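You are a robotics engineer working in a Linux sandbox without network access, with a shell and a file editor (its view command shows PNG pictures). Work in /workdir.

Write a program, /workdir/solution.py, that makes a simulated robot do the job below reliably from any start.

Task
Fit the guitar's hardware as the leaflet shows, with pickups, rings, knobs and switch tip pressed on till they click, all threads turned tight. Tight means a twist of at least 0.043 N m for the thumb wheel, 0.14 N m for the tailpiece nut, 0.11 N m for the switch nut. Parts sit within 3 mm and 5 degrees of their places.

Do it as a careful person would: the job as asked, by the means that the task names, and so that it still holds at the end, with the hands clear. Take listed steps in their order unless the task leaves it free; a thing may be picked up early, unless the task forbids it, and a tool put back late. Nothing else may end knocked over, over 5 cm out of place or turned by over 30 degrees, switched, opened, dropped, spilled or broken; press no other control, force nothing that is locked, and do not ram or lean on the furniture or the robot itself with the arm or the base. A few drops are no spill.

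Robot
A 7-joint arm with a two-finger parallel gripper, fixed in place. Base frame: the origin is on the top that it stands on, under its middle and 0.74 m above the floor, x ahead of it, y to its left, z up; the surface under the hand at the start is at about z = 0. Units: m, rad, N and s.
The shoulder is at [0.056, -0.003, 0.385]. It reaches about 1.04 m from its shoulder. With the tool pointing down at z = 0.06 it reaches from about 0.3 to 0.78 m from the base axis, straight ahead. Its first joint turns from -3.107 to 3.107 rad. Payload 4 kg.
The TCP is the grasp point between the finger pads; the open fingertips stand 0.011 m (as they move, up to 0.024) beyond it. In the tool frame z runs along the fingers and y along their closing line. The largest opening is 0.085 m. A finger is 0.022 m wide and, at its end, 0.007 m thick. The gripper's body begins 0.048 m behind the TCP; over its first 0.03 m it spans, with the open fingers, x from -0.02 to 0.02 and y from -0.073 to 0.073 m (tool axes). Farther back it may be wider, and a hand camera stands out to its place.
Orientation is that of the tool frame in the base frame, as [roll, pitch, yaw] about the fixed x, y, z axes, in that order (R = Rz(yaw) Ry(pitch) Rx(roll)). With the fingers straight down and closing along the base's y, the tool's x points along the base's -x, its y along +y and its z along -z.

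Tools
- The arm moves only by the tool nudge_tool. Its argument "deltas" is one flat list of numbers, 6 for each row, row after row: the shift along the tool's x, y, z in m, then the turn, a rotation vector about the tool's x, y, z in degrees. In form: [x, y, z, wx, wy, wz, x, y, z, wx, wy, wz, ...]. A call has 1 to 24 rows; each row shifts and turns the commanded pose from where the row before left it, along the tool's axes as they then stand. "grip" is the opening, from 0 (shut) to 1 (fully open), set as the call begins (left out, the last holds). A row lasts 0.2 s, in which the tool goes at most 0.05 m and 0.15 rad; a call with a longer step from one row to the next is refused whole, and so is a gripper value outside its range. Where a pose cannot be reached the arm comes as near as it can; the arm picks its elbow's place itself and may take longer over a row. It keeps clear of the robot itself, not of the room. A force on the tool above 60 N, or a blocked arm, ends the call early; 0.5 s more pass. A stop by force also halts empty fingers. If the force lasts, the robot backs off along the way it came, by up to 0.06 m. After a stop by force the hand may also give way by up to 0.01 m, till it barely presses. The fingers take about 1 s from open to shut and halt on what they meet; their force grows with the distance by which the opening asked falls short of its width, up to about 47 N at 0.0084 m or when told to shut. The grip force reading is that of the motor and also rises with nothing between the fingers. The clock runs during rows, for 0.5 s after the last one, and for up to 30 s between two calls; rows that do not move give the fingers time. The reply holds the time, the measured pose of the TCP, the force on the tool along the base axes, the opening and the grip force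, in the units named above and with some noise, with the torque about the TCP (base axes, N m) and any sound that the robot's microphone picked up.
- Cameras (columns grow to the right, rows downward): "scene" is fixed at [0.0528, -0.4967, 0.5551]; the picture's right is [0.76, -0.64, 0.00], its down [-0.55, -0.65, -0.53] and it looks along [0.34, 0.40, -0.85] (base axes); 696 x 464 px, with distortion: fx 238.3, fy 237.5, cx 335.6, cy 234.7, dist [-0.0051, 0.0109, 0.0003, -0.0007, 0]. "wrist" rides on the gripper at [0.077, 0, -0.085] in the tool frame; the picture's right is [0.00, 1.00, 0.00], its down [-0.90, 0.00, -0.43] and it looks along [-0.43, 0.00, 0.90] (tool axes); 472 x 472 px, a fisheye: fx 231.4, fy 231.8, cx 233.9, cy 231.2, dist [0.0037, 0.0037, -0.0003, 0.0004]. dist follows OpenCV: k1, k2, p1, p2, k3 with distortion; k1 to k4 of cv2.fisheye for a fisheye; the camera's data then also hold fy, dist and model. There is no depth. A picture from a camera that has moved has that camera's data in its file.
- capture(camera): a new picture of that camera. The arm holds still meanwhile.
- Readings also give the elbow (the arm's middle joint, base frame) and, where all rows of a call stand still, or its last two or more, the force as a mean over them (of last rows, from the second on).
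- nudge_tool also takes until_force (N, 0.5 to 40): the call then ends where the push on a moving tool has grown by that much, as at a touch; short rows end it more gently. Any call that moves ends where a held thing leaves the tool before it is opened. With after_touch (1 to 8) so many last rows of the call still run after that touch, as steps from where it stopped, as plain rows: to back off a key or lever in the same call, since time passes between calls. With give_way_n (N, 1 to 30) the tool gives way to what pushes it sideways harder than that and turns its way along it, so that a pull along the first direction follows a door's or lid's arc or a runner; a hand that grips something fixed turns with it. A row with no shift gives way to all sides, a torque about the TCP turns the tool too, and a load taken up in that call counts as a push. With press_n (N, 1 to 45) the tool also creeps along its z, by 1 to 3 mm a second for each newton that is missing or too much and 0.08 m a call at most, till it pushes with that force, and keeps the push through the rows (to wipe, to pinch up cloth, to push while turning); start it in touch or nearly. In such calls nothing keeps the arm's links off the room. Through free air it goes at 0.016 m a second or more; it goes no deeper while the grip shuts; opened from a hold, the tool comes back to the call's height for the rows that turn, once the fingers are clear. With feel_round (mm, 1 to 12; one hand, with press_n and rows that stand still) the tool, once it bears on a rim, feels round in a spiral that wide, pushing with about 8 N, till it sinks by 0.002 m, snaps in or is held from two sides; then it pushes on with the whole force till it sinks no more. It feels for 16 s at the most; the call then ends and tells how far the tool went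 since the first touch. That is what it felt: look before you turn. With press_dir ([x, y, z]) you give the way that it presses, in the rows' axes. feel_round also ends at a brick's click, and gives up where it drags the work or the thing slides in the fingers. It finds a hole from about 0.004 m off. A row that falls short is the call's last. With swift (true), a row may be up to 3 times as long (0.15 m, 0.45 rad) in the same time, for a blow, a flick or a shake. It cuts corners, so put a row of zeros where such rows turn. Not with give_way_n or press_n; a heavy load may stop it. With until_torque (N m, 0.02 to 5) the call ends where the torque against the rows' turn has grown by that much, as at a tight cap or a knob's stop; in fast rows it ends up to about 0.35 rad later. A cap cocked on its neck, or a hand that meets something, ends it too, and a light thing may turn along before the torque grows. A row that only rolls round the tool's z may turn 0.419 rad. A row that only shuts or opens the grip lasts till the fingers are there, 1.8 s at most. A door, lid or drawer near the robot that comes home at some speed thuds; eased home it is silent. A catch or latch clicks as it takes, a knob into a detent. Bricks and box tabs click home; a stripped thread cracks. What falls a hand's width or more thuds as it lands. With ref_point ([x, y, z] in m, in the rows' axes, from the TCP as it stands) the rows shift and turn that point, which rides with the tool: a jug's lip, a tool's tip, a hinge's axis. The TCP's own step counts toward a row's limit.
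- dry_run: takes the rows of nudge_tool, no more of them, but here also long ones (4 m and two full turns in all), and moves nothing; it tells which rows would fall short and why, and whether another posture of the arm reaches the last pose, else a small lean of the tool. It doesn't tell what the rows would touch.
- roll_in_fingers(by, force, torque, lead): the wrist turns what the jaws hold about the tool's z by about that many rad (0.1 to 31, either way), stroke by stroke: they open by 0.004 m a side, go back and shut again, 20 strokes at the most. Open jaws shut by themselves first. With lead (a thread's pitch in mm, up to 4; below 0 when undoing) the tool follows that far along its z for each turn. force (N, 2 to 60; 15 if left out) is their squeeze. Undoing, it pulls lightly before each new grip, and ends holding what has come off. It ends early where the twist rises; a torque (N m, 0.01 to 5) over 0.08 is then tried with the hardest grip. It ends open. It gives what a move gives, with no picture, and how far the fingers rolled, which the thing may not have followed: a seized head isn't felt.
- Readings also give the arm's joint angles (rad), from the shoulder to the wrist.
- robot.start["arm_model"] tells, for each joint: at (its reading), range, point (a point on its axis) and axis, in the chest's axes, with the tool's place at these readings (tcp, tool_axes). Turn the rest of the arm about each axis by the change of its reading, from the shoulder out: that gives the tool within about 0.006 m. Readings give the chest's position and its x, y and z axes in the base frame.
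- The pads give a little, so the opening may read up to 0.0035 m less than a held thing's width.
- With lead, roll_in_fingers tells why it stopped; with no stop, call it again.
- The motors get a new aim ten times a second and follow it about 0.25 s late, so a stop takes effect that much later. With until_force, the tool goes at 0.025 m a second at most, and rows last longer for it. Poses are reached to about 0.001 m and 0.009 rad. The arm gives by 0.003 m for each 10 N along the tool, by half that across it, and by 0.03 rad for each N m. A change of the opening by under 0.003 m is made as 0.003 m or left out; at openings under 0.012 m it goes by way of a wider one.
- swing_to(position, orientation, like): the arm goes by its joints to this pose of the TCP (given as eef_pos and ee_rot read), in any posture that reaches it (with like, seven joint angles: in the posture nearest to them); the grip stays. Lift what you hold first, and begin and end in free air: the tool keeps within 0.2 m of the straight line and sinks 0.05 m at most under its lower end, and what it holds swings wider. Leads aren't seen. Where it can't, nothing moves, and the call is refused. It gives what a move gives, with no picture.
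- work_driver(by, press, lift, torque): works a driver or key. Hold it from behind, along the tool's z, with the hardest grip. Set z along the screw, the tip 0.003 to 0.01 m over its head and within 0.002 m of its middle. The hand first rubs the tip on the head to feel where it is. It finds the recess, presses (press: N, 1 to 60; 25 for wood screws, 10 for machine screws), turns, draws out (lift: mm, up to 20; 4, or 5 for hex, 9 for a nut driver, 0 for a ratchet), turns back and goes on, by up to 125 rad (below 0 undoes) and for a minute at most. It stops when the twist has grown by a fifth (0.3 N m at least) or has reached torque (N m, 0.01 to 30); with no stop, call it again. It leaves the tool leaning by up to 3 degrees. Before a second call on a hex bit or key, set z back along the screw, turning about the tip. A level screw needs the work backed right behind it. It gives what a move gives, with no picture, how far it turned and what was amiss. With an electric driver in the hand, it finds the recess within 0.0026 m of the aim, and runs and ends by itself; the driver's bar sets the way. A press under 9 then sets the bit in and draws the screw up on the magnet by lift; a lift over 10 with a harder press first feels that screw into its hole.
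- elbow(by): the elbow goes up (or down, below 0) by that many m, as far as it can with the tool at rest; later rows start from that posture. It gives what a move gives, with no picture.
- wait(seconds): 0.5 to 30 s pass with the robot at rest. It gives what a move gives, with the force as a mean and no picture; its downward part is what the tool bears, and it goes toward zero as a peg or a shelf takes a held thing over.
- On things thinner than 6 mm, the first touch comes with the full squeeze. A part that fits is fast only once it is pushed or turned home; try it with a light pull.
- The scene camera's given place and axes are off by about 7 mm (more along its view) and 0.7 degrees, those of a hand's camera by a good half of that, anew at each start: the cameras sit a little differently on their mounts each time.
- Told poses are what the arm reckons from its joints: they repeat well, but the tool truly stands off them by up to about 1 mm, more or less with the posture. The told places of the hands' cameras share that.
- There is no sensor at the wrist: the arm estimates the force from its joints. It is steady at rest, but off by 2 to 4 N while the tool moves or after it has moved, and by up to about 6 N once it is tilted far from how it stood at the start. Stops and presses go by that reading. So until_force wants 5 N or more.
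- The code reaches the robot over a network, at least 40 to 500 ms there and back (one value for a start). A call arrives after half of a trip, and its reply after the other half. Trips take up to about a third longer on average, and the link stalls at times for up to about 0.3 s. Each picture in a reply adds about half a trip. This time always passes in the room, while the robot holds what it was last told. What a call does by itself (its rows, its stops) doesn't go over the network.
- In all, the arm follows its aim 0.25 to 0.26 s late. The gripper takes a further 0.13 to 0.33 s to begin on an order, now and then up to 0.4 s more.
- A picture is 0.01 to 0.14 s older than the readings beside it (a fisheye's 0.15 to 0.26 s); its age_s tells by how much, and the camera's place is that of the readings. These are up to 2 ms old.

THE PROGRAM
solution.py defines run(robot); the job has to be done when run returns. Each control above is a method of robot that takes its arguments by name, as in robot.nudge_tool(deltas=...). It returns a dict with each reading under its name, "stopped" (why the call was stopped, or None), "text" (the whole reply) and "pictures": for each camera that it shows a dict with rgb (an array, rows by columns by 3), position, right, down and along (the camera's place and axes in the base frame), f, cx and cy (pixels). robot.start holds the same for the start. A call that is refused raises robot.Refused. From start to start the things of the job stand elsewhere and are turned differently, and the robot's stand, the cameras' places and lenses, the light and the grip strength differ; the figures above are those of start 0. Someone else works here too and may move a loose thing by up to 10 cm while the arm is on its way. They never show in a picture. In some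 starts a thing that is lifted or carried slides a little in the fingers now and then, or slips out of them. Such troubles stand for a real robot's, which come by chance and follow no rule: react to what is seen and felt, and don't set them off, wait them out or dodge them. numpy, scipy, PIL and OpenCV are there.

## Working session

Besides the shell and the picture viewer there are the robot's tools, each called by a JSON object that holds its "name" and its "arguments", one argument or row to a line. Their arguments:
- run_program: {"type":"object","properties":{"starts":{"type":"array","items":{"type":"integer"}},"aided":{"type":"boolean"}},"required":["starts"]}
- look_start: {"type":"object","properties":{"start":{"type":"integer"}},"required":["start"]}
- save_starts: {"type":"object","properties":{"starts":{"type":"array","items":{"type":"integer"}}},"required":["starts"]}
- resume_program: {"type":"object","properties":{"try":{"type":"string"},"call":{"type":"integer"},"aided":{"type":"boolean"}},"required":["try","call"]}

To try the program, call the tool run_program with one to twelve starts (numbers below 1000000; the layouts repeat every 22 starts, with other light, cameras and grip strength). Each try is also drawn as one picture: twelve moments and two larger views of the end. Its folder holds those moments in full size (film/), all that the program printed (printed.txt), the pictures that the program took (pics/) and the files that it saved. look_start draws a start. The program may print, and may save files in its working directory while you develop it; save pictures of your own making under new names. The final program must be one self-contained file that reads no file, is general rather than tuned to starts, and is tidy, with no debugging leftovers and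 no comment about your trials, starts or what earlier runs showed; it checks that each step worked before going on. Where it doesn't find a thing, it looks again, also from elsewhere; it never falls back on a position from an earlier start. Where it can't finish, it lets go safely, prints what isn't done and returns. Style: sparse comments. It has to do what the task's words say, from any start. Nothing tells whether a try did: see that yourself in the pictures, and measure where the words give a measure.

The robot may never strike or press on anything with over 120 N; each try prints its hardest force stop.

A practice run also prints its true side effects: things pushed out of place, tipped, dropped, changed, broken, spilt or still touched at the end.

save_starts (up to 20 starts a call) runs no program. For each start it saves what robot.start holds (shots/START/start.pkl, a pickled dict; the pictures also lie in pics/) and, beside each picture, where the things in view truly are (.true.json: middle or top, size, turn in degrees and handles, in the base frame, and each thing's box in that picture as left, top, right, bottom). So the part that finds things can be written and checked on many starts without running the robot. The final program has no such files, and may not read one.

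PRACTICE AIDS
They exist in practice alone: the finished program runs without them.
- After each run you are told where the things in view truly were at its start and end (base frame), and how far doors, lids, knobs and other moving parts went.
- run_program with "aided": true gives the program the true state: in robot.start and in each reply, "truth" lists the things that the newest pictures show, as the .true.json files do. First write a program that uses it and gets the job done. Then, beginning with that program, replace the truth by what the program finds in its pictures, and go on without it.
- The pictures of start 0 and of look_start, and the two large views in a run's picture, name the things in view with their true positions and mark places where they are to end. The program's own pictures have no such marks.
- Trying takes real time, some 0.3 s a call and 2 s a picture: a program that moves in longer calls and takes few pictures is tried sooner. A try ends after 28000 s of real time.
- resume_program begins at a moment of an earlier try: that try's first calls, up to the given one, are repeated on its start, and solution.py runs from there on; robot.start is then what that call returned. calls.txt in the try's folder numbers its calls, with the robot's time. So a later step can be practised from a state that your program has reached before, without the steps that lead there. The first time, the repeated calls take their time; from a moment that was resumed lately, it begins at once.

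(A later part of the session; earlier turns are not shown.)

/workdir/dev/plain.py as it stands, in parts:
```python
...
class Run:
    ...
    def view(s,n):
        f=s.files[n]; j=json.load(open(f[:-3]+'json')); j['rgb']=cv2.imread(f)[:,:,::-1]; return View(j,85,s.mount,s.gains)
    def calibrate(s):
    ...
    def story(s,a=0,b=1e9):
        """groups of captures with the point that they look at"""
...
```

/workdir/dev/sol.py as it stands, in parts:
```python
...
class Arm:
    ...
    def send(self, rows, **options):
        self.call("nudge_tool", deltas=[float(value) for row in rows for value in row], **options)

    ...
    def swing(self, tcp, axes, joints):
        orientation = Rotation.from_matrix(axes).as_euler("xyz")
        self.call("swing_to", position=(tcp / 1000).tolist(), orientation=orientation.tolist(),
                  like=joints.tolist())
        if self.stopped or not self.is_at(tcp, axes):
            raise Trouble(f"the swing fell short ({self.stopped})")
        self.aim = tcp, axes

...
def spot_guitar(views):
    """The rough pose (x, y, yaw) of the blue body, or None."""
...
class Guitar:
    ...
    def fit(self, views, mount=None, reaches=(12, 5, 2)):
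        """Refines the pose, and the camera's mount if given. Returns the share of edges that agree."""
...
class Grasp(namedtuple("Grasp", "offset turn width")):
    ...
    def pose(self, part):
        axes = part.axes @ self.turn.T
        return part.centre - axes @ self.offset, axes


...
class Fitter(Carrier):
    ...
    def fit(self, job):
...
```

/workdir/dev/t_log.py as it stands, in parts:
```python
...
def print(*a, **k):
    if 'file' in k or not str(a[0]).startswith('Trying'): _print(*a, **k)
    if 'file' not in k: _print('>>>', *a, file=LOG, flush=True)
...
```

{"name": "run_program", "arguments": {
  "starts": [89,91,93,95,97,99,101,103,105,109],
  "aided": false
}}

```text
start 89: the program ran to its end; ended at 3547 s after 1667 calls; force stops 0; side effects: none; picture: runs/048_start89/film.png
truly, at the start (base frame, m): guitar bridge middle [0.505, -0.174, 0.006], turned -14.0 degrees; guitar tailpiece middle [0.472, -0.357, 0.006], turned -1.0 degrees; switch plate middle [0.168, -0.235, 0.018], turned 90.0 degrees; guitar pickup middle [0.164, 0.43, 0.013], turned -82.0 degrees; pickup ring middle [0.403, -0.17, 0.004], turned -2.0 degrees; guitar pickup middle [0.4, 0.493, 0.013], turned 107.0 degrees; pickup ring middle [0.398, -0.342, 0.004], turned 6.0 degrees; thumb wheel middle [0.168, -0.135, 0.019], turned -90.0 degrees; tailpiece nut middle [0.106, -0.218, 0.007], turned -175.0 degrees; thumb wheel middle [0.168, -0.186, 0.019], turned -87.0 degrees; tailpiece nut middle [0.03, -0.324, 0.007], turned -10.0 degrees; volume knob middle [0.233, -0.135, 0.008], turned -90.0 degrees; volume knob middle [0.103, -0.448, 0.008], turned -146.0 degrees; tone knob middle [0.327, -0.202, 0.008], turned -92.0 degrees; tone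 knob middle [0.231, -0.212, 0.008], turned -82.0 degrees; switch nut middle [0.168, -0.284, 0.02], turned -102.0 degrees
truly, at the end (base frame, m): guitar bridge middle [0.301, 0.17, 0.059], turned 90.0 degrees; guitar tailpiece middle [0.301, 0.222, 0.049], turned 89.0 degrees; switch plate middle [0.379, -0.029, 0.045], turned 149.0 degrees; guitar pickup middle [0.3, 0.116, 0.042], turned -91.0 degrees; pickup ring middle [0.3, 0.02, 0.047], turned 90.0 degrees; guitar pickup middle [0.3, 0.02, 0.042], turned 89.0 degrees; pickup ring middle [0.3, 0.116, 0.047], turned 89.0 degrees; tailpiece nut middle [0.342, 0.222, 0.061], turned -69.0 degrees; tailpiece nut middle [0.26, 0.223, 0.061], turned 105.0 degrees; volume knob middle [0.212, 0.103, 0.053], turned -61.0 degrees; volume knob middle [0.193, 0.159, 0.053], turned -11.0 degrees; tone knob middle [0.187, 0.217, 0.053], turned -2.0 degrees; tone knob middle [0.21, 0.273, 0.053], turned -16.0 degrees; switch nut middle [0.379, -0.028, 0.051], turned -34.0 degrees; switch tip middle [0.379, -0.028, 0.071], turned -1.0 degrees; electric guitar middle [0.296, -0.129, 0.037], turned -90.0 degrees
All the hardware is fitted.

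start 91: the program ran to its end; ended at 5170 s after 2498 calls; force stops 0; side effects: none; picture: runs/048_start91/film.png
truly, at the start (base frame, m): guitar bridge middle [0.492, -0.248, 0.006], turned -19.0 degrees; guitar tailpiece middle [0.496, -0.455, 0.006], turned 158.0 degrees; switch plate middle [0.168, -0.335, 0.018], turned 90.0 degrees; guitar pickup middle [0.041, 0.271, 0.013], turned -76.0 degrees; pickup ring middle [0.403, -0.27, 0.004], turned -2.0 degrees; guitar pickup middle [0.24, 0.359, 0.013], turned 57.0 degrees; pickup ring middle [0.32, -0.397, 0.004], turned -20.0 degrees; thumb wheel middle [0.172, -0.246, 0.016], turned -84.0 degrees; tailpiece nut middle [0.052, -0.398, 0.007], turned -161.0 degrees; thumb wheel middle [0.168, -0.285, 0.019], turned -90.0 degrees; tailpiece nut middle [0.088, -0.281, 0.007], turned 94.0 degrees; volume knob middle [0.023, -0.486, 0.008], turned 149.0 degrees; volume knob middle [0.231, -0.229, 0.008], turned -105.0 degrees; tone knob middle [0.512, -0.34, 0.008], turned -81.0 degrees; tone knob middle [0.162, -0.429, 0.008], turned -63.0 degrees; switch nut middle [0.168, -0.385, 0.02], turned -90.0 degrees
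truly, at the end (base frame, m): guitar bridge middle [0.294, 0.067, 0.059], turned 89.0 degrees; guitar tailpiece middle [0.296, 0.119, 0.049], turned -91.0 degrees; switch plate middle [0.371, -0.132, 0.045], turned 149.0 degrees; guitar pickup middle [0.294, 0.014, 0.042], turned 89.0 degrees; pickup ring middle [0.292, -0.082, 0.047], turned 88.0 degrees; guitar pickup middle [0.292, -0.082, 0.042], turned -91.0 degrees; pickup ring middle [0.294, 0.014, 0.047], turned 89.0 degrees; tailpiece nut middle [0.255, 0.121, 0.062], turned -52.0 degrees; tailpiece nut middle [0.336, 0.119, 0.061], turned -154.0 degrees; volume knob middle [0.023, -0.486, 0.008], turned 149.0 degrees; volume knob middle [0.231, -0.229, 0.008], turned -105.0 degrees; tone knob middle [0.512, -0.34, 0.008], turned -81.0 degrees; tone knob middle [0.162, -0.429, 0.008], turned -63.0 degrees; switch tip middle [0.472, -0.371, 0.006], turned -52.0 degrees; electric guitar middle [0.287, -0.231, 0.037], turned -91.0 degrees
Trying again: the switch nut left the fingers
Trying again: the switch nut is not on its place
Stopped: no switch nut could be taken
Not done: switch nut, switch tip, gold knob, gold knob, black knob, black knob

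start 93: the program ran to its end; ended at 3241 s after 1697 calls; force stops 0; side effects: none; picture: runs/048_start93/film.png
truly, at the start (base frame, m): guitar bridge middle [0.502, -0.355, 0.006], turned 21.0 degrees; guitar tailpiece middle [0.49, -0.675, 0.006], turned 14.0 degrees; switch plate middle [0.168, -0.535, 0.018], turned 90.0 degrees; guitar pickup middle [0.356, 0.129, 0.013], turned 98.0 degrees; pickup ring middle [0.403, -0.47, 0.004], turned -2.0 degrees; guitar pickup middle [0.154, 0.129, 0.013], turned 47.0 degrees; pickup ring middle [0.499, -0.484, 0.004], turned -3.0 degrees; thumb wheel middle [0.168, -0.435, 0.019], turned -90.0 degrees; tailpiece nut middle [0.048, -0.652, 0.007], turned -83.0 degrees; thumb wheel middle [0.168, -0.485, 0.019], turned -90.0 degrees; tailpiece nut middle [0.008, -0.602, 0.007], turned -156.0 degrees; volume knob middle [0.233, -0.435, 0.008], turned -90.0 degrees; volume knob middle [0.089, -0.732, 0.008], turned -64.0 degrees; tone knob middle [0.247, -0.505, 0.008], turned -52.0 degrees; tone knob middle [0.003, -0.514, 0.008], turned -178.0 degrees; switch nut middle [0.168, -0.585, 0.02], turned -90.0 degrees
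truly, at the end (base frame, m): guitar bridge middle [0.304, -0.129, 0.059], turned 90.0 degrees; guitar tailpiece middle [0.303, -0.077, 0.049], turned -90.0 degrees; switch plate middle [0.384, -0.327, 0.045], turned 119.0 degrees; guitar pickup middle [0.303, -0.183, 0.042], turned 90.0 degrees; pickup ring middle [0.303, -0.279, 0.047], turned 90.0 degrees; guitar pickup middle [0.303, -0.279, 0.042], turned 90.0 degrees; pickup ring middle [0.303, -0.183, 0.047], turned 90.0 degrees; tailpiece nut middle [0.262, -0.077, 0.061], turned 54.0 degrees; tailpiece nut middle [0.344, -0.077, 0.061], turned -94.0 degrees; volume knob middle [0.215, -0.197, 0.053], turned -135.0 degrees; volume knob middle [0.195, -0.141, 0.053], turned -152.0 degrees; tone knob middle [0.189, -0.083, 0.053], turned 83.0 degrees; tone knob middle [0.211, -0.027, 0.053], turned -102.0 degrees; switch nut middle [0.383, -0.327, 0.051], turned -70.0 degrees; switch tip middle [0.383, -0.327, 0.071], turned -73.0 degrees; electric guitar middle [0.301, -0.428, 0.037], turned -90.0 degrees
Trying again: the fingers missed the silver pickup
All the hardware is fitted.

start 95: the program ran to its end; ended at 4059 s after 2041 calls; force stops 0; side effects: none; picture: runs/048_start95/film.png
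truly, at the start (base frame, m): guitar bridge middle [0.505, -0.237, 0.006], turned 1.0 degrees; guitar tailpiece middle [0.493, -0.507, 0.006], turned 164.0 degrees; switch plate middle [0.168, -0.335, 0.018], turned 90.0 degrees; guitar pickup middle [0.19, 0.33, 0.013], turned -79.0 degrees; pickup ring middle [0.403, -0.27, 0.004], turned -2.0 degrees; guitar pickup middle [0.283, 0.33, 0.013], turned 72.0 degrees; pickup ring middle [0.272, -0.309, 0.004], turned -16.0 degrees; thumb wheel middle [0.168, -0.235, 0.019], turned -90.0 degrees; tailpiece nut middle [0.1, -0.588, 0.007], turned 68.0 degrees; thumb wheel middle [0.165, -0.27, 0.015], turned -93.0 degrees; tailpiece nut middle [0.005, -0.45, 0.007], turned 103.0 degrees; volume knob middle [0.092, -0.3, 0.008], turned -80.0 degrees; volume knob middle [0.492, -0.336, 0.008], turned -81.0 degrees; tone knob middle [0.009, -0.235, 0.008], turned -69.0 degrees; tone knob middle [0.345, -0.355, 0.008], turned -103.0 degrees; switch nut middle [0.168, -0.385, 0.02], turned -90.0 degrees
truly, at the end (base frame, m): guitar bridge middle [0.304, 0.071, 0.059], turned 89.0 degrees; guitar tailpiece middle [0.306, 0.124, 0.049], turned -91.0 degrees; switch plate middle [0.379, -0.127, 0.045], turned 71.0 degrees; guitar pickup middle [0.303, 0.018, 0.042], turned -92.0 degrees; pickup ring middle [0.301, -0.078, 0.047], turned 88.0 degrees; guitar pickup middle [0.301, -0.078, 0.042], turned -92.0 degrees; pickup ring middle [0.303, 0.018, 0.047], turned 89.0 degrees; thumb wheel middle [0.341, 0.071, 0.05], turned -1.0 degrees; tailpiece nut middle [0.264, 0.125, 0.061], turned 120.0 degrees; thumb wheel middle [0.267, 0.073, 0.05], turned 33.0 degrees; tailpiece nut middle [0.346, 0.123, 0.061], turned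 -149.0 degrees; volume knob middle [0.215, 0.006, 0.053], turned 10.0 degrees; volume knob middle [0.196, 0.062, 0.053], turned 8.0 degrees; tone knob middle [0.214, 0.176, 0.053], turned 177.0 degrees; tone knob middle [0.191, 0.12, 0.053], turned -59.0 degrees; switch nut middle [0.38, -0.128, 0.051], turned -25.0 degrees
Trying again: the thumb wheel left the fingers
Trying again: the silver pickup left the fingers
Trying again: the switch plate left the fingers
Trying again: the switch plate left the fingers
Trying again: the black knob left the fingers
All the hardware is fitted.

start 97: the program ran to its end; ended at 4952 s after 2363 calls; force stops 0; side effects: none; picture: runs/048_start97/film.png
truly, at the start (base frame, m): guitar bridge middle [0.513, -0.087, 0.006], turned -1.0 degrees; guitar tailpiece middle [0.49, -0.424, 0.006], turned -18.0 degrees; switch plate middle [0.168, -0.335, 0.018], turned 90.0 degrees; guitar pickup middle [0.163, 0.302, 0.013], turned -59.0 degrees; pickup ring middle [0.403, -0.27, 0.004], turned -2.0 degrees; guitar pickup middle [0.267, 0.341, 0.013], turned 45.0 degrees; pickup ring middle [0.325, -0.436, 0.004], turned -29.0 degrees; thumb wheel middle [0.168, -0.235, 0.019], turned -90.0 degrees; tailpiece nut middle [0.101, -0.532, 0.007], turned -11.0 degrees; thumb wheel middle [0.168, -0.285, 0.019], turned -90.0 degrees; tailpiece nut middle [0.043, -0.473, 0.007], turned 91.0 degrees; volume knob middle [0.233, -0.235, 0.008], turned -90.0 degrees; volume knob middle [0.24, -0.33, 0.008], turned -54.0 degrees; tone knob middle [0.101, -0.307, 0.008], turned 66.0 degrees; switch nut middle [0.168, -0.385, 0.02], turned -90.0 degrees; switch tip middle [0.506, -0.203, 0.006], turned -62.0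 degrees
truly, at the end (base frame, m): guitar bridge middle [0.299, 0.071, 0.059], turned 89.0 degrees; guitar tailpiece middle [0.301, 0.123, 0.049], turned 88.0 degrees; switch plate middle [0.375, -0.129, 0.045], turned 148.0 degrees; guitar pickup middle [0.298, 0.017, 0.042], turned -91.0 degrees; pickup ring middle [0.296, -0.079, 0.047], turned 89.0 degrees; guitar pickup middle [0.296, -0.079, 0.042], turned -91.0 degrees; pickup ring middle [0.299, 0.017, 0.047], turned 89.0 degrees; tailpiece nut middle [0.26, 0.124, 0.061], turned 93.0 degrees; thumb wheel middle [0.263, 0.072, 0.05], turned -1.0 degrees; tailpiece nut middle [0.342, 0.122, 0.061], turned -166.0 degrees; volume knob middle [0.21, 0.005, 0.053], turned 59.0 degrees; volume knob middle [0.192, 0.061, 0.053], turned 139.0 degrees; tone knob middle [0.187, 0.12, 0.053], turned -176.0 degrees; tone knob middle [0.211, 0.175, 0.053], turned -14.0 degrees; switch nut middle [0.375, -0.129, 0.051], turned -42.0 degrees; switch tip middle [0.375, -0.129, 0.071], turned -125.0 degrees
Trying again: the fingers missed the tailpiece nut
Trying again: the bridge is not on its place
All the hardware is fitted.

start 99: the program ran to its end; ended at 3961 s after 1908 calls; force stops 0; side effects: none; picture: runs/048_start99/film.png
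truly, at the start (base frame, m): guitar bridge middle [0.486, -0.222, 0.006], turned -19.0 degrees; guitar tailpiece middle [0.479, -0.423, 0.006], turned 2.0 degrees; switch plate middle [0.168, -0.335, 0.018], turned 90.0 degrees; guitar pickup middle [0.386, 0.34, 0.013], turned -176.0 degrees; pickup ring middle [0.403, -0.27, 0.004], turned -2.0 degrees; guitar pickup middle [0.295, 0.394, 0.013], turned 120.0 degrees; pickup ring middle [0.321, -0.422, 0.004], turned -24.0 degrees; thumb wheel middle [0.166, -0.251, 0.011], turned -93.0 degrees; tailpiece nut middle [0.057, -0.255, 0.007], turned -160.0 degrees; thumb wheel middle [0.168, -0.285, 0.019], turned -90.0 degrees; volume knob middle [0.233, -0.235, 0.008], turned -90.0 degrees; volume knob middle [-0.01, -0.478, 0.008], turned 137.0 degrees; tone knob middle [0.082, -0.372, 0.008], turned -142.0 degrees; tone knob middle [0.005, -0.398, 0.008], turned 15.0 degrees; switch nut middle [0.167, -0.384, 0.02], turned -88.0 degrees; switch tip middle [0.493, -0.313, 0.006], turned 178.0 degrees
truly, at the end (base frame, m): guitar bridge middle [0.305, 0.071, 0.059], turned 89.0 degrees; guitar tailpiece middle [0.306, 0.123, 0.049], turned 89.0 degrees; switch plate middle [0.382, -0.127, 0.045], turned 31.0 degrees; guitar pickup middle [0.304, 0.018, 0.042], turned 89.0 degrees; pickup ring middle [0.303, -0.078, 0.047], turned 89.0 degrees; guitar pickup middle [0.303, -0.078, 0.042], turned 89.0 degrees; pickup ring middle [0.304, 0.018, 0.047], turned 89.0 degrees; thumb wheel middle [0.342, 0.071, 0.05], turned 28.0 degrees; tailpiece nut middle [0.347, 0.123, 0.061], turned -55.0 degrees; thumb wheel middle [0.268, 0.072, 0.05], turned 1.0 degrees; tailpiece nut middle [0.265, 0.124, 0.061],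 turned -89.0 degrees; volume knob middle [0.216, 0.005, 0.053], turned -91.0 degrees; volume knob middle [0.197, 0.061, 0.053], turned -88.0 degrees; tone knob middle [0.192, 0.12, 0.053], turned 0.0 degrees; tone knob middle [0.215, 0.175, 0.053], turned 164.0 degrees; switch nut middle [0.382, -0.127, 0.051], turned -51.0 degrees
Trying again: the fingers missed the silver pickup
Trying again: the switch plate left the fingers
All the hardware is fitted.

start 101: the program ran to its end; ended at 4511 s after 2029 calls; force stops 0; side effects: none; picture: runs/048_start101/film.png
truly, at the start (base frame, m): guitar bridge middle [0.498, -0.168, 0.006], turned -28.0 degrees; guitar tailpiece middle [0.503, -0.376, 0.006], turned -8.0 degrees; switch plate middle [0.168, -0.335, 0.018], turned 90.0 degrees; guitar pickup middle [0.263, 0.366, 0.013], turned -51.0 degrees; pickup ring middle [0.403, -0.27, 0.004], turned -2.0 degrees; guitar pickup middle [0.374, 0.36, 0.013], turned 30.0 degrees; pickup ring middle [0.359, -0.451, 0.004], turned -12.0 degrees; thumb wheel middle [0.168, -0.235, 0.019], turned -90.0 degrees; tailpiece nut middle [-0.038, -0.283, 0.007], turned 76.0 degrees; thumb wheel middle [0.18, -0.274, 0.011], turned -86.0 degrees; tailpiece nut middle [0.03, -0.397, 0.007], turned 37.0 degrees; volume knob middle [0.233, -0.235, 0.008], turned -90.0 degrees; volume knob middle [0.028, -0.56, 0.008], turned 37.0 degrees; tone knob middle [0.331, -0.304, 0.008], turned -110.0 degrees; tone knob middle [0.116, -0.307, 0.008], turned -101.0 degrees; switch nut middle [0.168, -0.385, 0.02], turned -90.0 degrees
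truly, at the end (base frame, m): guitar bridge middle [0.299, 0.07, 0.059], turned -90.0 degrees; guitar tailpiece middle [0.299, 0.122, 0.049], turned 90.0 degrees; switch plate middle [0.379, -0.128, 0.045], turned 150.0 degrees; guitar pickup middle [0.299, 0.016, 0.042], turned -90.0 degrees; pickup ring middle [0.299, -0.08, 0.047], turned 90.0 degrees; guitar pickup middle [0.299, -0.08, 0.042], turned -90.0 degrees; pickup ring middle [0.299, 0.016, 0.047], turned 90.0 degrees; tailpiece nut middle [0.258, 0.122, 0.061], turned -92.0 degrees; tailpiece nut middle [0.34, 0.122, 0.061], turned 154.0 degrees; volume knob middle [0.211, 0.002, 0.053], turned 60.0 degrees; volume knob middle [0.191, 0.058, 0.053], turned -159.0 degrees; tone knob middle [0.185, 0.116, 0.053], turned -34.0 degrees; tone knob middle [0.207, 0.172, 0.053], turned -27.0 degrees; switch nut middle [0.379, -0.128, 0.051], turned -40.0 degrees; switch tip middle [0.379, -0.128, 0.071], turned -105.0 degrees; electric guitar middle [0.297, -0.229, 0.037], turned -90.0 degrees
Trying again: the tailpiece nut is not on its place
All the hardware is fitted.

start 103: the program ran to its end; ended at 5166 s after 2589 calls; force stops 0; side effects: none; picture: runs/048_start103/film.png
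truly, at the start (base frame, m): guitar bridge middle [0.481, -0.232, 0.006], turned 1.0 degrees; guitar tailpiece middle [0.493, -0.41, 0.006], turned 15.0 degrees; switch plate middle [0.168, -0.285, 0.018], turned 90.0 degrees; guitar pickup middle [0.206, 0.369, 0.013], turned -88.0 degrees; pickup ring middle [0.403, -0.22, 0.004], turned -2.0 degrees; guitar pickup middle [0.082, 0.456, 0.013], turned -44.0 degrees; pickup ring middle [0.319, -0.36, 0.004], turned 0.0 degrees; thumb wheel middle [0.168, -0.185, 0.019], turned -90.0 degrees; tailpiece nut middle [0.066, -0.353, 0.007], turned 35.0 degrees; thumb wheel middle [0.168, -0.235, 0.019], turned -90.0 degrees; tailpiece nut middle [0.105, -0.466, 0.007], turned -92.0 degrees; volume knob middle [0.49, -0.14, 0.008], turned -154.0 degrees; volume knob middle [0.323, -0.214, 0.008], turned -92.0 degrees; tone knob middle [0.241, -0.224, 0.008], turned -77.0 degrees; tone knob middle [0.007, -0.207, 0.008], turned -176.0 degrees; switch nut middle [0.168, -0.335, 0.02], turned -90.0 degrees
truly, at the end (base frame, m): guitar bridge middle [0.481, -0.232, 0.006], turned 1.0 degrees; guitar tailpiece middle [0.293, 0.172, 0.049], turned 88.0 degrees; switch plate middle [0.168, -0.285, 0.018], turned 90.0 degrees; guitar pickup middle [0.206, 0.369, 0.013], turned -88.0 degrees; pickup ring middle [0.403, -0.22, 0.004], turned -2.0 degrees; pickup ring middle [0.319, -0.36, 0.004], turned 0.0 degrees; thumb wheel middle [0.329, 0.119, 0.05], turned 14.0 degrees; tailpiece nut middle [0.335, 0.171, 0.062], turned 140.0 degrees; thumb wheel middle [0.255, 0.121, 0.05], turned 14.0 degrees; tailpiece nut middle [0.281, -0.345, 0.061], turned -62.0 degrees; volume knob middle [0.49, -0.14, 0.008], turned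 -154.0 degrees; volume knob middle [0.323, -0.214, 0.008], turned -92.0 degrees; tone knob middle [0.241, -0.224, 0.008], turned -77.0 degrees; tone knob middle [0.007, -0.207, 0.008], turned -176.0 degrees; switch nut middle [0.168, -0.335, 0.02], turned -90.0 degrees; switch tip middle [0.233, -0.397, 0.01], turned -97.0 degrees
Trying again: the tailpiece nut left the fingers
Trying again: the tailpiece nut is not on its place
Stopped: no tailpiece nut could be taken
Not done: tailpiece nut, bridge, silver pickup, black pickup, pickup ring, pickup ring, switch plate, switch nut, switch tip, gold knob, gold knob, black knob, black knob

start 105: the program ran to its end; ended at 2056 s after 986 calls; force stops 1, the hardest at 202 N; side effects: none; picture: runs/048_start105/film.png
truly, at the start (base frame, m): guitar bridge middle [0.489, -0.209, 0.006], turned 19.0 degrees; guitar tailpiece middle [0.482, -0.349, 0.006], turned -2.0 degrees; switch plate middle [0.168, -0.235, 0.018], turned 90.0 degrees; guitar pickup middle [0.034, 0.323, 0.013], turned 16.0 degrees; pickup ring middle [0.403, -0.17, 0.004], turned -2.0 degrees; guitar pickup middle [0.161, 0.432, 0.013], turned 58.0 degrees; pickup ring middle [0.37, -0.327, 0.004], turned 11.0 degrees; thumb wheel middle [0.173, -0.15, 0.011], turned -86.0 degrees; tailpiece nut middle [0.11, -0.22, 0.007], turned -19.0 degrees; thumb wheel middle [0.168, -0.185, 0.019], turned -90.0 degrees; tailpiece nut middle [0.113, -0.345, 0.007], turned 170.0 degrees; volume knob middle [0.233, -0.135, 0.008], turned -90.0 degrees; volume knob middle [0.086, -0.454, 0.008], turned -57.0 degrees; tone knob middle [0.325, -0.181, 0.008], turned -75.0 degrees; tone knob middle [0.065, -0.321, 0.008],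 turned -64.0 degrees; switch nut middle [0.168, -0.285, 0.02], turned -90.0 degrees
truly, at the end (base frame, m): guitar bridge middle [0.489, -0.209, 0.006], turned 19.0 degrees; guitar tailpiece middle [0.482, -0.349, 0.006], turned -2.0 degrees; switch plate middle [0.168, -0.235, 0.018], turned 90.0 degrees; guitar pickup middle [0.034, 0.323, 0.013], turned 16.0 degrees; pickup ring middle [0.403, -0.17, 0.004], turned -2.0 degrees; guitar pickup middle [0.161, 0.432, 0.013], turned 58.0 degrees; pickup ring middle [0.37, -0.327, 0.004], turned 11.0 degrees; thumb wheel middle [0.265, 0.192, 0.053], turned -8.0 degrees; tailpiece nut middle [0.11, -0.22, 0.007], turned -19.0 degrees; thumb wheel middle [0.339, 0.192, 0.05], turned -30.0 degrees; tailpiece nut middle [0.113, -0.345, 0.007], turned 170.0 degrees; volume knob middle [0.233, -0.135, 0.008], turned -90.0 degrees; volume knob middle [0.086, -0.454, 0.008], turned -57.0 degrees; tone knob middle [0.325, -0.181, 0.008], turned -75.0 degrees; tone knob middle [0.065, -0.321, 0.008], turned -64.0 degrees; switch nut middle [0.168, -0.285, 0.02], turned -90.0 degrees
Trying again: the thumb wheel left the fingers
Trying again: the thumb wheel left the fingers
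Trying again: the thumb wheel could not be turned
Trying again: the thumb wheel left the fingers
Trying again: the thumb wheel left the fingers
Trying again: the thumb wheel left the fingers
Trying again: the thumb wheel left the fingers
Trying again: the thumb wheel left the fingers
Trying again: the thumb wheel left the fingers
Trying again: the thumb wheel left the fingers
Trying again: the thumb wheel left the fingers
Stopped: a step failed every time
Not done: thumb wheel, tailpiece, tailpiece nut, tailpiece nut, bridge, silver pickup, black pickup, pickup ring, pickup ring, switch plate, switch nut, switch tip, gold knob, gold knob, black knob, black knob

start 109: the program ran to its end; ended at 3591 s after 1775 calls; force stops 0; side effects: none; picture: runs/048_start109/film.png
truly, at the start (base frame, m): guitar bridge middle [0.486, -0.072, 0.006], turned -167.0 degrees; guitar tailpiece middle [0.487, -0.234, 0.006], turned -8.0 degrees; switch plate middle [0.168, -0.335, 0.018], turned 90.0 degrees; guitar pickup middle [0.149, 0.324, 0.013], turned 129.0 degrees; pickup ring middle [0.403, -0.27, 0.004], turned -2.0 degrees; guitar pickup middle [0.257, 0.306, 0.013], turned 66.0 degrees; pickup ring middle [0.432, -0.391, 0.004], turned 20.0 degrees; thumb wheel middle [0.173, -0.25, 0.011], turned -88.0 degrees; tailpiece nut middle [0.218, -0.461, 0.007], turned -124.0 degrees; thumb wheel middle [0.168, -0.285, 0.019], turned -90.0 degrees; tailpiece nut middle [-0.011, -0.401, 0.007], turned -61.0 degrees; volume knob middle [0.114, -0.292, 0.008], turned 119.0 degrees; volume knob middle [0.228, -0.356, 0.008], turned -103.0 degrees; tone knob middle [0.057, -0.362, 0.008], turned -10.0 degrees; switch nut middle [0.168, -0.385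, 0.02], turned -90.0 degrees; switch tip middle [0.511, -0.47, 0.006], turned 117.0 degrees
truly, at the end (base frame, m): guitar bridge middle [0.302, 0.07, 0.059], turned -91.0 degrees; guitar tailpiece middle [0.305, 0.122, 0.049], turned 89.0 degrees; switch plate middle [0.379, -0.129, 0.045], turned 148.0 degrees; guitar pickup middle [0.302, 0.016, 0.042], turned 89.0 degrees; pickup ring middle [0.3, -0.08, 0.047], turned 88.0 degrees; guitar pickup middle [0.3, -0.08, 0.042], turned 89.0 degrees; pickup ring middle [0.302, 0.016, 0.047], turned 89.0 degrees; tailpiece nut middle [0.345, 0.122, 0.061], turned -47.0 degrees; tailpiece nut middle [0.263, 0.123, 0.061], turned 46.0 degrees; volume knob middle [0.214, 0.004, 0.053], turned 164.0 degrees; volume knob middle [0.195, 0.06, 0.053], turned -75.0 degrees; tone knob middle [0.213, 0.174, 0.053], turned 123.0 degrees; tone knob middle [0.19, 0.118, 0.053], turned -28.0 degrees; switch nut middle [0.38, -0.129, 0.051], turned -42.0 degrees; switch tip middle [0.38, -0.129, 0.071], turned 116.0 degrees; electric guitar middle [0.296, -0.229, 0.037], turned -91.0 degrees
All the hardware is fitted.
```

```bash
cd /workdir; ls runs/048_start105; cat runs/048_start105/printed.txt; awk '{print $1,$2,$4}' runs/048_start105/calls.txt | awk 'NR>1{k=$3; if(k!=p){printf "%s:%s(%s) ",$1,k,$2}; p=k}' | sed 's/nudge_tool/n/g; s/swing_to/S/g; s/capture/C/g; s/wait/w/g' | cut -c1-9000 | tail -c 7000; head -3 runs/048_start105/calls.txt
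```

```text
calls.txt
film
film.png
pics
printed.txt
solution.py
Trying again: the thumb wheel left the fingers
Trying again: the thumb wheel left the fingers
Trying again: the thumb wheel could not be turned
Trying again: the thumb wheel left the fingers
Trying again: the thumb wheel left the fingers
Trying again: the thumb wheel left the fingers
Trying again: the thumb wheel left the fingers
Trying again: the thumb wheel left the fingers
Trying again: the thumb wheel left the fingers
Trying again: the thumb wheel left the fingers
Trying again: the thumb wheel left the fingers
Stopped: a step failed every time
Not done: thumb wheel, tailpiece, tailpiece nut, tailpiece nut, bridge, silver pickup, black pickup, pickup ring, pickup ring, switch plate, switch nut, switch tip, gold knob, gold knob, black knob, black knob
w(339.3) 171:C(339.4) 172:n(340.4) 173:S(344.0) 177:n(360.0) 178:w(361.0) 179:C(361.1) 180:n(362.1) 181:S(366.3) 185:w(381.7) 186:C(381.7) 187:n(384.5) 188:S(390.9) 190:n(398.0) 197:S(410.6) 198:n(411.8) 208:S(427.4) 209:w(428.4) 210:C(428.5) 211:n(430.6) 212:S(432.5) 213:n(433.7) 220:S(444.7) 221:n(446.2) 257:S(584.3) 258:n(585.9) 265:S(595.9) 266:n(597.5) 278:S(632.7) 279:n(634.3) 286:S(642.3) 287:n(643.9) 290:roll_in_fingers(658.8) 291:n(659.5) 295:S(665.4) 296:w(666.5) 297:C(666.5) 298:S(667.3) 299:w(668.4) 300:C(668.4) 301:S(673.9) 302:w(674.9) 303:C(675.0) 304:S(678.0) 305:w(679.0) 306:C(679.1) 307:S(682.6) 309:w(690.7) 310:C(690.7) 311:S(694.8) 315:w(711.0) 316:C(711.1) 317:n(715.2) 318:S(721.7) 320:n(728.7) 327:S(740.0) 329:n(744.2) 337:S(761.0) 338:w(762.1) 339:C(762.1) 340:S(764.9) 341:w(765.9) 342:C(766.0) 343:S(768.7) 344:w(769.8) 345:C(769.8) 346:S(773.3) 348:w(777.8) 349:C(777.8) 350:S(781.3) 352:w(785.8) 353:C(785.8) 354:S(798.0) 356:w(802.2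) 357:C(802.2) 358:S(807.3) 360:w(813.3) 361:C(813.3) 362:S(818.1) 363:w(819.2) 364:C(819.2) 365:S(823.7) 369:n(837.9) 370:w(839.0) 371:C(839.0) 372:n(843.8) 374:S(850.8) 376:n(856.7) 383:S(864.8) 384:n(866.0) 394:S(882.2) 395:w(883.3) 396:C(883.3) 397:n(885.4) 398:S(887.2) 399:n(888.4) 406:S(898.8) 407:n(900.4) 415:S(914.8) 416:w(915.9) 417:C(915.9) 418:S(918.6) 419:w(919.6) 420:C(919.7) 421:S(922.2) 422:w(923.2) 423:C(923.3) 424:S(927.7) 425:w(928.7) 426:C(928.8) 427:S(931.6) 428:w(932.6) 429:C(932.7) 430:S(935.4) 431:w(936.5) 432:C(936.5) 433:S(940.6) 435:w(945.7) 436:C(945.7) 437:S(949.8) 439:w(954.9) 440:C(955.0) 441:S(968.3) 442:w(969.3) 443:C(969.4) 444:S(971.8) 445:w(972.8) 446:C(972.9) 447:S(978.2) 448:w(979.2) 449:C(979.3) 450:S(984.7) 451:w(985.8) 452:C(985.8) 453:n(990.8) 454:S(993.9) 456:n(998.1) 467:S(1014.9) 468:w(1016.0) 469:C(1016.0) 470:S(1017.4) 471:w(1018.4) 472:C(1018.5) 473:S(1021.1) 474:w(1022.2) 475:C(1022.2) 476:S(1024.9) 477:w(1025.9) 478:C(1026.0) 479:S(1027.5) 480:w(1028.5) 481:C(1028.5) 482:S(1030.5) 483:w(1031.5) 484:C(1031.6) 485:S(1035.1) 487:w(1039.5) 488:C(1039.5) 489:S(1043.0) 491:w(1047.4) 492:C(1047.4) 493:S(1060.4) 494:w(1061.4) 495:C(1061.5) 496:S(1063.2) 497:w(1064.2) 498:C(1064.3) 499:S(1068.1) 500:w(1069.1) 501:C(1069.2) 502:S(1073.0) 503:w(1074.0) 504:C(1074.1) 505:n(1079.8) 506:S(1084.1) 507:n(1086.0) 516:S(1101.7) 518:w(1106.8) 519:C(1106.8) 520:S(1108.3) 521:w(1109.3) 522:C(1109.3) 523:S(1112.1) 524:w(1113.1) 525:C(1113.2) 526:S(1115.9) 527:w(1116.9) 528:C(1117.0) 529:S(1118.4) 530:w(1119.5) 531:C(1119.5) 532:S(1121.5) 533:w(1122.5) 534:C(1122.6) 535:S(1126.0) 537:w(1130.5) 538:C(1130.5) 539:S(1134.0) 541:w(1138.4) 542:C(1138.5) 543:S(1152.0) 544:w(1153.1) 545:C(1153.1) 546:S(1154.8) 547:w(1155.9) 548:C(1155.9) 549:S(1160.0)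 552:w(1169.0) 553:C(1169.1) 554:S(1173.0) 556:w(1178.0) 557:C(1178.0) 558:n(1185.5) 559:S(1187.0) 560:n(1188.5) 567:S(1204.4) 569:w(1209.4) 570:C(1209.5) 571:S(1214.5) 573:w(1220.7) 574:C(1220.8) 575:S(1225.6) 576:w(1226.6) 577:C(1226.7) 578:S(1231.1) 581:n(1240.7) 582:w(1241.7) 583:C(1241.8) 584:n(1246.3) 585:S(1248.5) 586:w(1249.6) 587:C(1249.6) 588:S(1252.3) 589:w(1253.4) 590:C(1253.4) 591:S(1256.9) 593:w(1261.4) 594:C(1261.5) 595:S(1263.6) 596:w(1264.6) 597:C(1264.7) 598:S(1277.3) 599:w(1278.3) 600:C(1278.4) 601:S(1280.1) 602:w(1281.1) 603:C(1281.2) 604:S(1285.2) 607:w(1294.3) 608:C(1294.3) 609:S(1298.3) 611:w(1303.2) 612:C(1303.3) 613:n(1309.1) 614:S(1312.5) 615:n(1314.4) 628:S(1334.1) 629:w(1335.1) 630:C(1335.2) 631:S(1336.2) 632:w(1337.3) 633:C(1337.3) 634:S(1339.3) 635:w(1340.3) 636:C(1340.4) 637:S(1343.8) 639:w(1348.2) 640:C(1348.3) 641:S(1351.7) 643:w(1356.1) 644:C(1356.2) 645:S(1370.3) 646:w(1371.4) 647:C(1371.4) 648:S(1375.7) 650:w(1381.0) 651:C(1381.0) 652:S(1385.1) 655:w(1394.3) 656:C(1394.3) 657:S(1398.2) 658:w(1399.2) 659:C(1399.2) 660:n(1404.8) 661:S(1408.8) 663:n(1413.1) 672:S(1426.5) 673:w(1427.6) 674:C(1427.6) 675:S(1429.0) 676:w(1430.1) 677:C(1430.2) 678:S(1432.8) 679:w(1433.9) 680:C(1433.9) 681:S(1436.7) 682:w(1437.7) 683:C(1437.7) 684:S(1439.2) 685:w(1440.3) 686:C(1440.3) 687:S(1442.3) 688:w(1443.3) 689:C(1443.4) 690:S(1446.8) 692:w(1451.3) 693:C(1451.3) 694:S(1454.8) 696:w(1459.2) 697:C(1459.2) 698:S(1472.7) 700:w(1477.0) 701:C(1477.0) 702:S(1481.2) 704:w(1486.3) 705:C(1486.3) 706:S(1491.8) 707:w(1492.9) 708:C(1492.9) 709:S(1497.6) 711:w(1502.0) 712:C(1502.0) 713:n(1508.2) 714:S(1509.7) 715:n(1511.9) 725:S(1525.9) 726:w(1526.9) 727:C(1527.0) 728:S(1528.5) 729:w(1529.6) 730:C(1529.6) 731:S(1532.3) 732:w(1533.4) 733:C(1533.4) 734:S(1536.1) 735:w(1537.2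) 736:C(1537.2) 737:S(1538.7) 738:w(1539.8) 739:C(1539.8) 740:S(1541.5) 741:w(1542.6) 742:C(1542.6) 743:S(1546.0) 745:w(1550.5) 746:C(1550.5) 747:S(1555.6) 750:w(1566.8) 751:C(1566.8) 752:S(1579.4) 753:w(1580.5) 754:C(1580.5) 755:S(1584.8) 757:w(1590.0) 758:C(1590.0) 759:S(1594.8) 761:w(1600.7) 762:C(1600.7) 763:S(1604.5) 764:n(1605.3) 765:w(1606.3) 766:C(1606.4) 767:n(1611.2) 769:S(1617.3) 770:n(1619.5) 780:S(1633.8) 781:w(1634.9) 782:C(1634.9) 783:S(1636.3) 784:w(1637.4) 785:C(1637.4) 786:S(1640.1) 787:w(1641.2) 788:C(1641.2) 789:S(1643.9) 790:w(1645.0) 791:C(1645.0) 792:S(1646.5) 793:w(1647.5) 794:C(1647.6) 795:S(1649.5) 796:w(1650.6) 797:C(1650.7) 798:S(1654.1) 800:w(1658.5) 801:C(1658.6) 802:S(1662.0) 804:w(1666.4) 805:C(1666.5) 806:S(1679.0) 808:w(1683.3) 809:C(1683.4) 810:S(1687.6) 812:w(1692.8) 813:C(1692.8) 814:S(1698.3) 815:w(1699.3) 816:C(1699.4) 817:S(1704.0) 819:w(1708.4) 820:C(1708.5) 821:n(1714.1) 822:S(1715.6) 823:n(1717.8) 832:S(1730.7) 833:w(1731.7) 834:C(1731.7) 835:S(1733.2) 836:w(1734.2) 837:C(1734.2) 838:S(1736.9) 839:w(1738.0) 840:C(1738.0) 841:S(1740.8) 842:w(1741.8) 843:C(1741.8) 844:S(1743.3) 845:w(1744.4) 846:C(1744.4) 847:S(1746.4) 848:w(1747.4) 849:C(1747.5) 850:S(1750.9) 852:w(1755.3) 853:C(1755.4) 854:S(1758.8) 856:w(1763.2) 857:C(1763.3) 858:S(1775.7) 860:w(1779.9) 861:C(1780.0) 862:S(1784.1) 864:w(1789.2) 865:C(1789.3) 866:S(1794.7) 867:w(1795.8) 868:C(1795.8) 869:S(1800.5) 871:w(1804.9) 872:C(1804.9) 873:n(1811.8) 874:S(1813.8) 875:n(1815.3) 882:S(1835.5) 883:w(1836.5) 884:C(1836.6) 885:S(1839.0) 886:w(1840.0) 887:C(1840.0) 888:S(1844.5) 891:w(1854.4) 892:C(1854.4) 893:S(1858.9) 896:n(1868.5) 897:w(1869.6) 898:C(1869.6) 899:n(1874.0) 900:S(1877.4) 902:w(1881.9) 903:C(1881.9) 904:S(1884.7) 905:w(1885.7) 906:C(1885.8) 907:S(1889.9) 909:w(1895.0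) 910:C(1895.0) 911:S(1899.2) 913:w(1904.3) 914:C(1904.3) 915:S(1917.2) 917:w(1921.4) 918:C(1921.4) 919:S(1924.7) 921:w(1929.0) 922:C(1929.0) 923:S(1933.0) 925:w(1938.0) 926:C(1938.1) 927:S(1942.2) 930:n(1950.9) 931:w(1952.0) 932:C(1952.0) 933:n(1956.7) 935:S(1963.2) 936:n(1965.4) 945:S(1979.9) 947:n(1984.6) 956:S(2004.7) 958:w(2009.2) 959:C(2009.2) 960:S(2011.1) 961:w(2012.1) 962:C(2012.2) 963:S(2016.7) 964:w(2017.7) 965:C(2017.8) 966:n(2019.0) 967:S(2023.6) 968:n(2025.4) 976:S(2042.0) 977:w(2043.0) 978:C(2043.0) 979:S(2045.6) 980:w(2046.6) 981:C(2046.7) 982:S(2051.1) 983:w(2052.1) 984:C(2052.2) 985:S(2056.5) 
1 3.6 s swing_to
2 8.6 s swing_to
3 9.7 s wait
```

View /workdir/runs/048_start105/film.png

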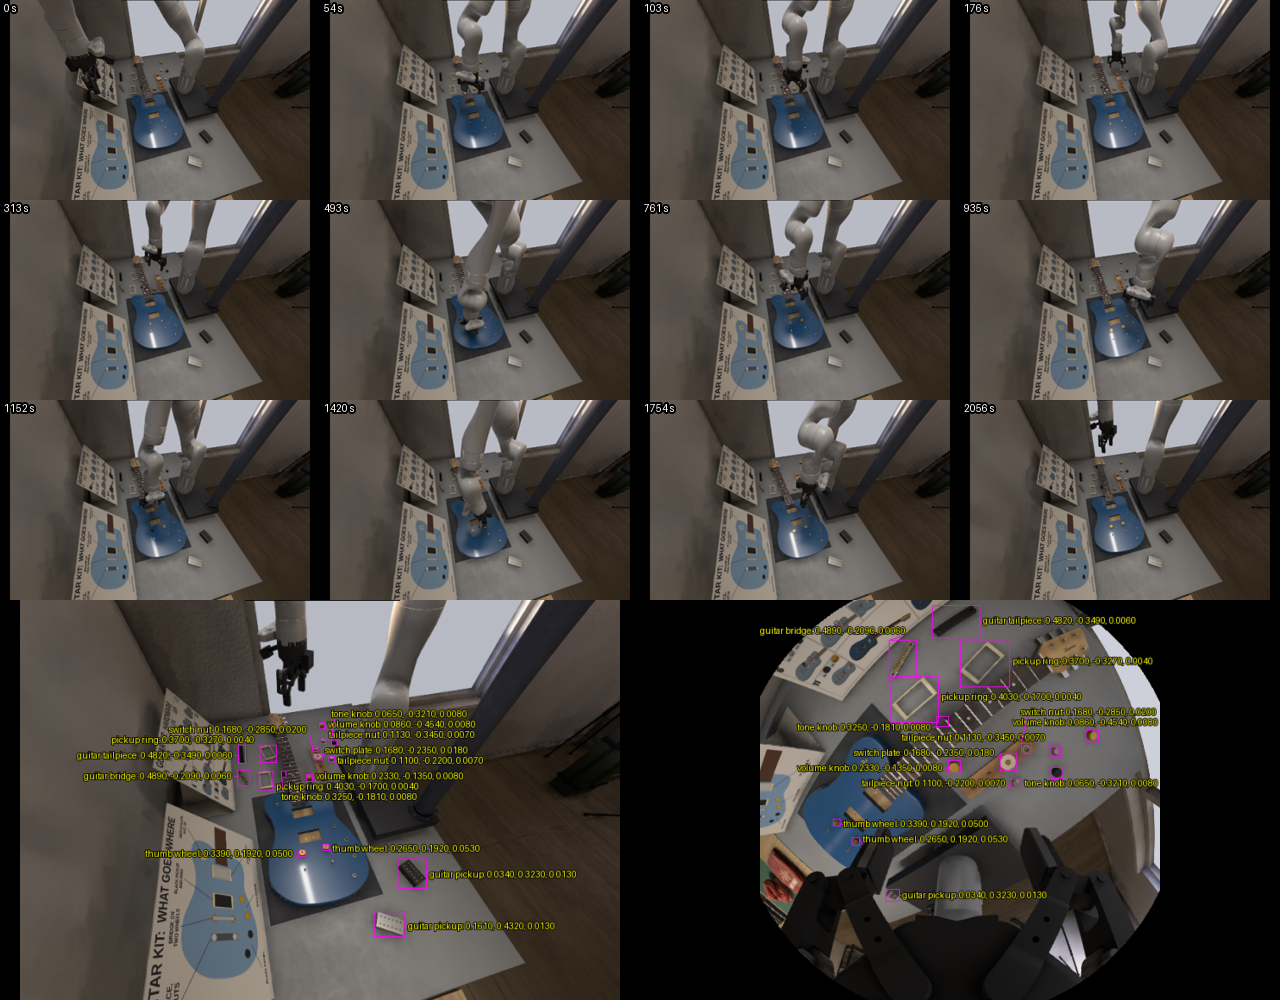

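```bash
cd /workdir; cat > tmp/r53.py <<'EOF'
import sys,time; sys.path.insert(0,'/workdir/dev')
from plain import *
np.set_printoptions(suppress=True,precision=2,linewidth=200)
r=Run(sys.argv[1]).calibrate(); g=r.room.guitar; p0=g.pose.copy()
print('start',p0[:2],np.degrees(p0[2]))
for n,t,p,b,k in r.story(int(sys.argv[2]),int(sys.argv[3])):
    if abs(p[2]-300)<3 or abs(p[2]-290)<3:
        v=r.view(n); old=g.pose.copy(); s=g.fit([v],reaches=(25,12,5,2))
        if s<.4:
            V=[v]; q=spot_guitar(V)
            if q is not None: g.pose=q; s=g.fit([v],reaches=(25,12,5,2))
        if s<.4: g.pose=old
        print(n,t,'share %.2f'%s,g.pose[:2]-p0[:2],'yaw %.2f'%np.degrees(g.pose[2]))
EOF
python tmp/r53.py 048_start105 100 990
```

```text
start [301.66  20.45] -0.22821000588988
124 224.7 share 0.98 [-0.15 -0.25] yaw -0.21
150 279.5 share 0.97 [-0.08 -0.18] yaw -0.20
210 428.5 share 0.97 [-0.3  -0.18] yaw -0.18
297 666.5 share 0.97 [-0.15 -0.22] yaw -0.14
300 668.4 share 0.98 [-0.14 -0.18] yaw -0.15
339 762.1 share 0.97 [-0.16 -0.15] yaw -0.18
396 883.3 share 0.97 [-0.3  -0.14] yaw -0.03
417 915.9 share 0.90 [12.14 43.92] yaw 2.41
420 919.7 share 0.94 [12.37 43.81] yaw 2.28
423 923.3 share 0.90 [12.01 43.78] yaw 2.37
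426 928.8 share 0.98 [12.14 43.56] yaw 2.45
469 1016.0 share 0.96 [ 9.29 45.2 ] yaw 2.94
472 1018.5 share 0.90 [ 9.22 45.37] yaw 2.97
475 1022.2 share 0.96 [ 9.19 45.15] yaw 2.88
478 1026.0 share 0.99 [ 8.84 45.56] yaw 2.89
519 1106.8 share 0.96 [ 7.94 45.91] yaw 3.18
522 1109.3 share 0.89 [ 7.98 46.  ] yaw 3.20
525 1113.2 share 0.96 [ 7.66 45.82] yaw 3.10
528 1117.0 share 0.98 [ 7.87 46.15] yaw 3.15
630 1335.2 share 0.96 [ 7.95 45.55] yaw 3.27
674 1427.6 share 0.96 [ 6.14 47.14] yaw 3.50
677 1430.2 share 0.89 [ 6.18 47.36] yaw 3.53
680 1433.9 share 0.96 [ 6.19 47.06] yaw 3.44
683 1437.7 share 0.98 [ 6.28 47.4 ] yaw 3.52
727 1527.0 share 0.95 [ 4.82 47.43] yaw 3.87
730 1529.6 share 0.90 [ 5.   47.45] yaw 3.87
733 1533.4 share 0.96 [ 4.64 47.58] yaw 3.76
736 1537.2 share 0.98 [ 4.83 47.69] yaw 3.82
782 1634.9 share 0.97 [ 2.7  49.76] yaw 3.99
785 1637.4 share 0.90 [ 2.56 49.74] yaw 4.01
788 1641.2 share 0.97 [ 2.57 49.34] yaw 3.92
791 1645.0 share 0.99 [ 2.45 49.57] yaw 3.94
834 1731.7 share 0.95 [ 1.14 50.48] yaw 4.26
837 1734.2 share 0.90 [ 1.49 50.88] yaw 4.31
840 1738.0 share 0.96 [ 1.14 50.25] yaw 4.22
843 1741.8 share 0.98 [ 1.15 50.9 ] yaw 4.26
903 1881.9 share 0.95 [ 1.29 50.64] yaw 4.22
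906 1885.8 share 0.95 [ 1.42 50.39] yaw 4.26
910 1895.0 share 1.00 [ 1.44 50.39] yaw 4.19
914 1904.3 share 0.85 [ 1.18 50.79] yaw 4.29
959 2009.2 share 0.93 [-7.49 21.06] yaw -3.24
962 2012.2 share 0.94 [-7.84 20.98] yaw -3.19
965 2017.8 share 0.97 [-7.84 20.95] yaw -3.10
978 2043.0 share 0.93 [-1.62 20.87] yaw -0.89
981 2046.7 share 0.95 [-2.05 20.8 ] yaw -0.91
984 2052.2 share 0.99 [-2.   20.95] yaw -0.85
```

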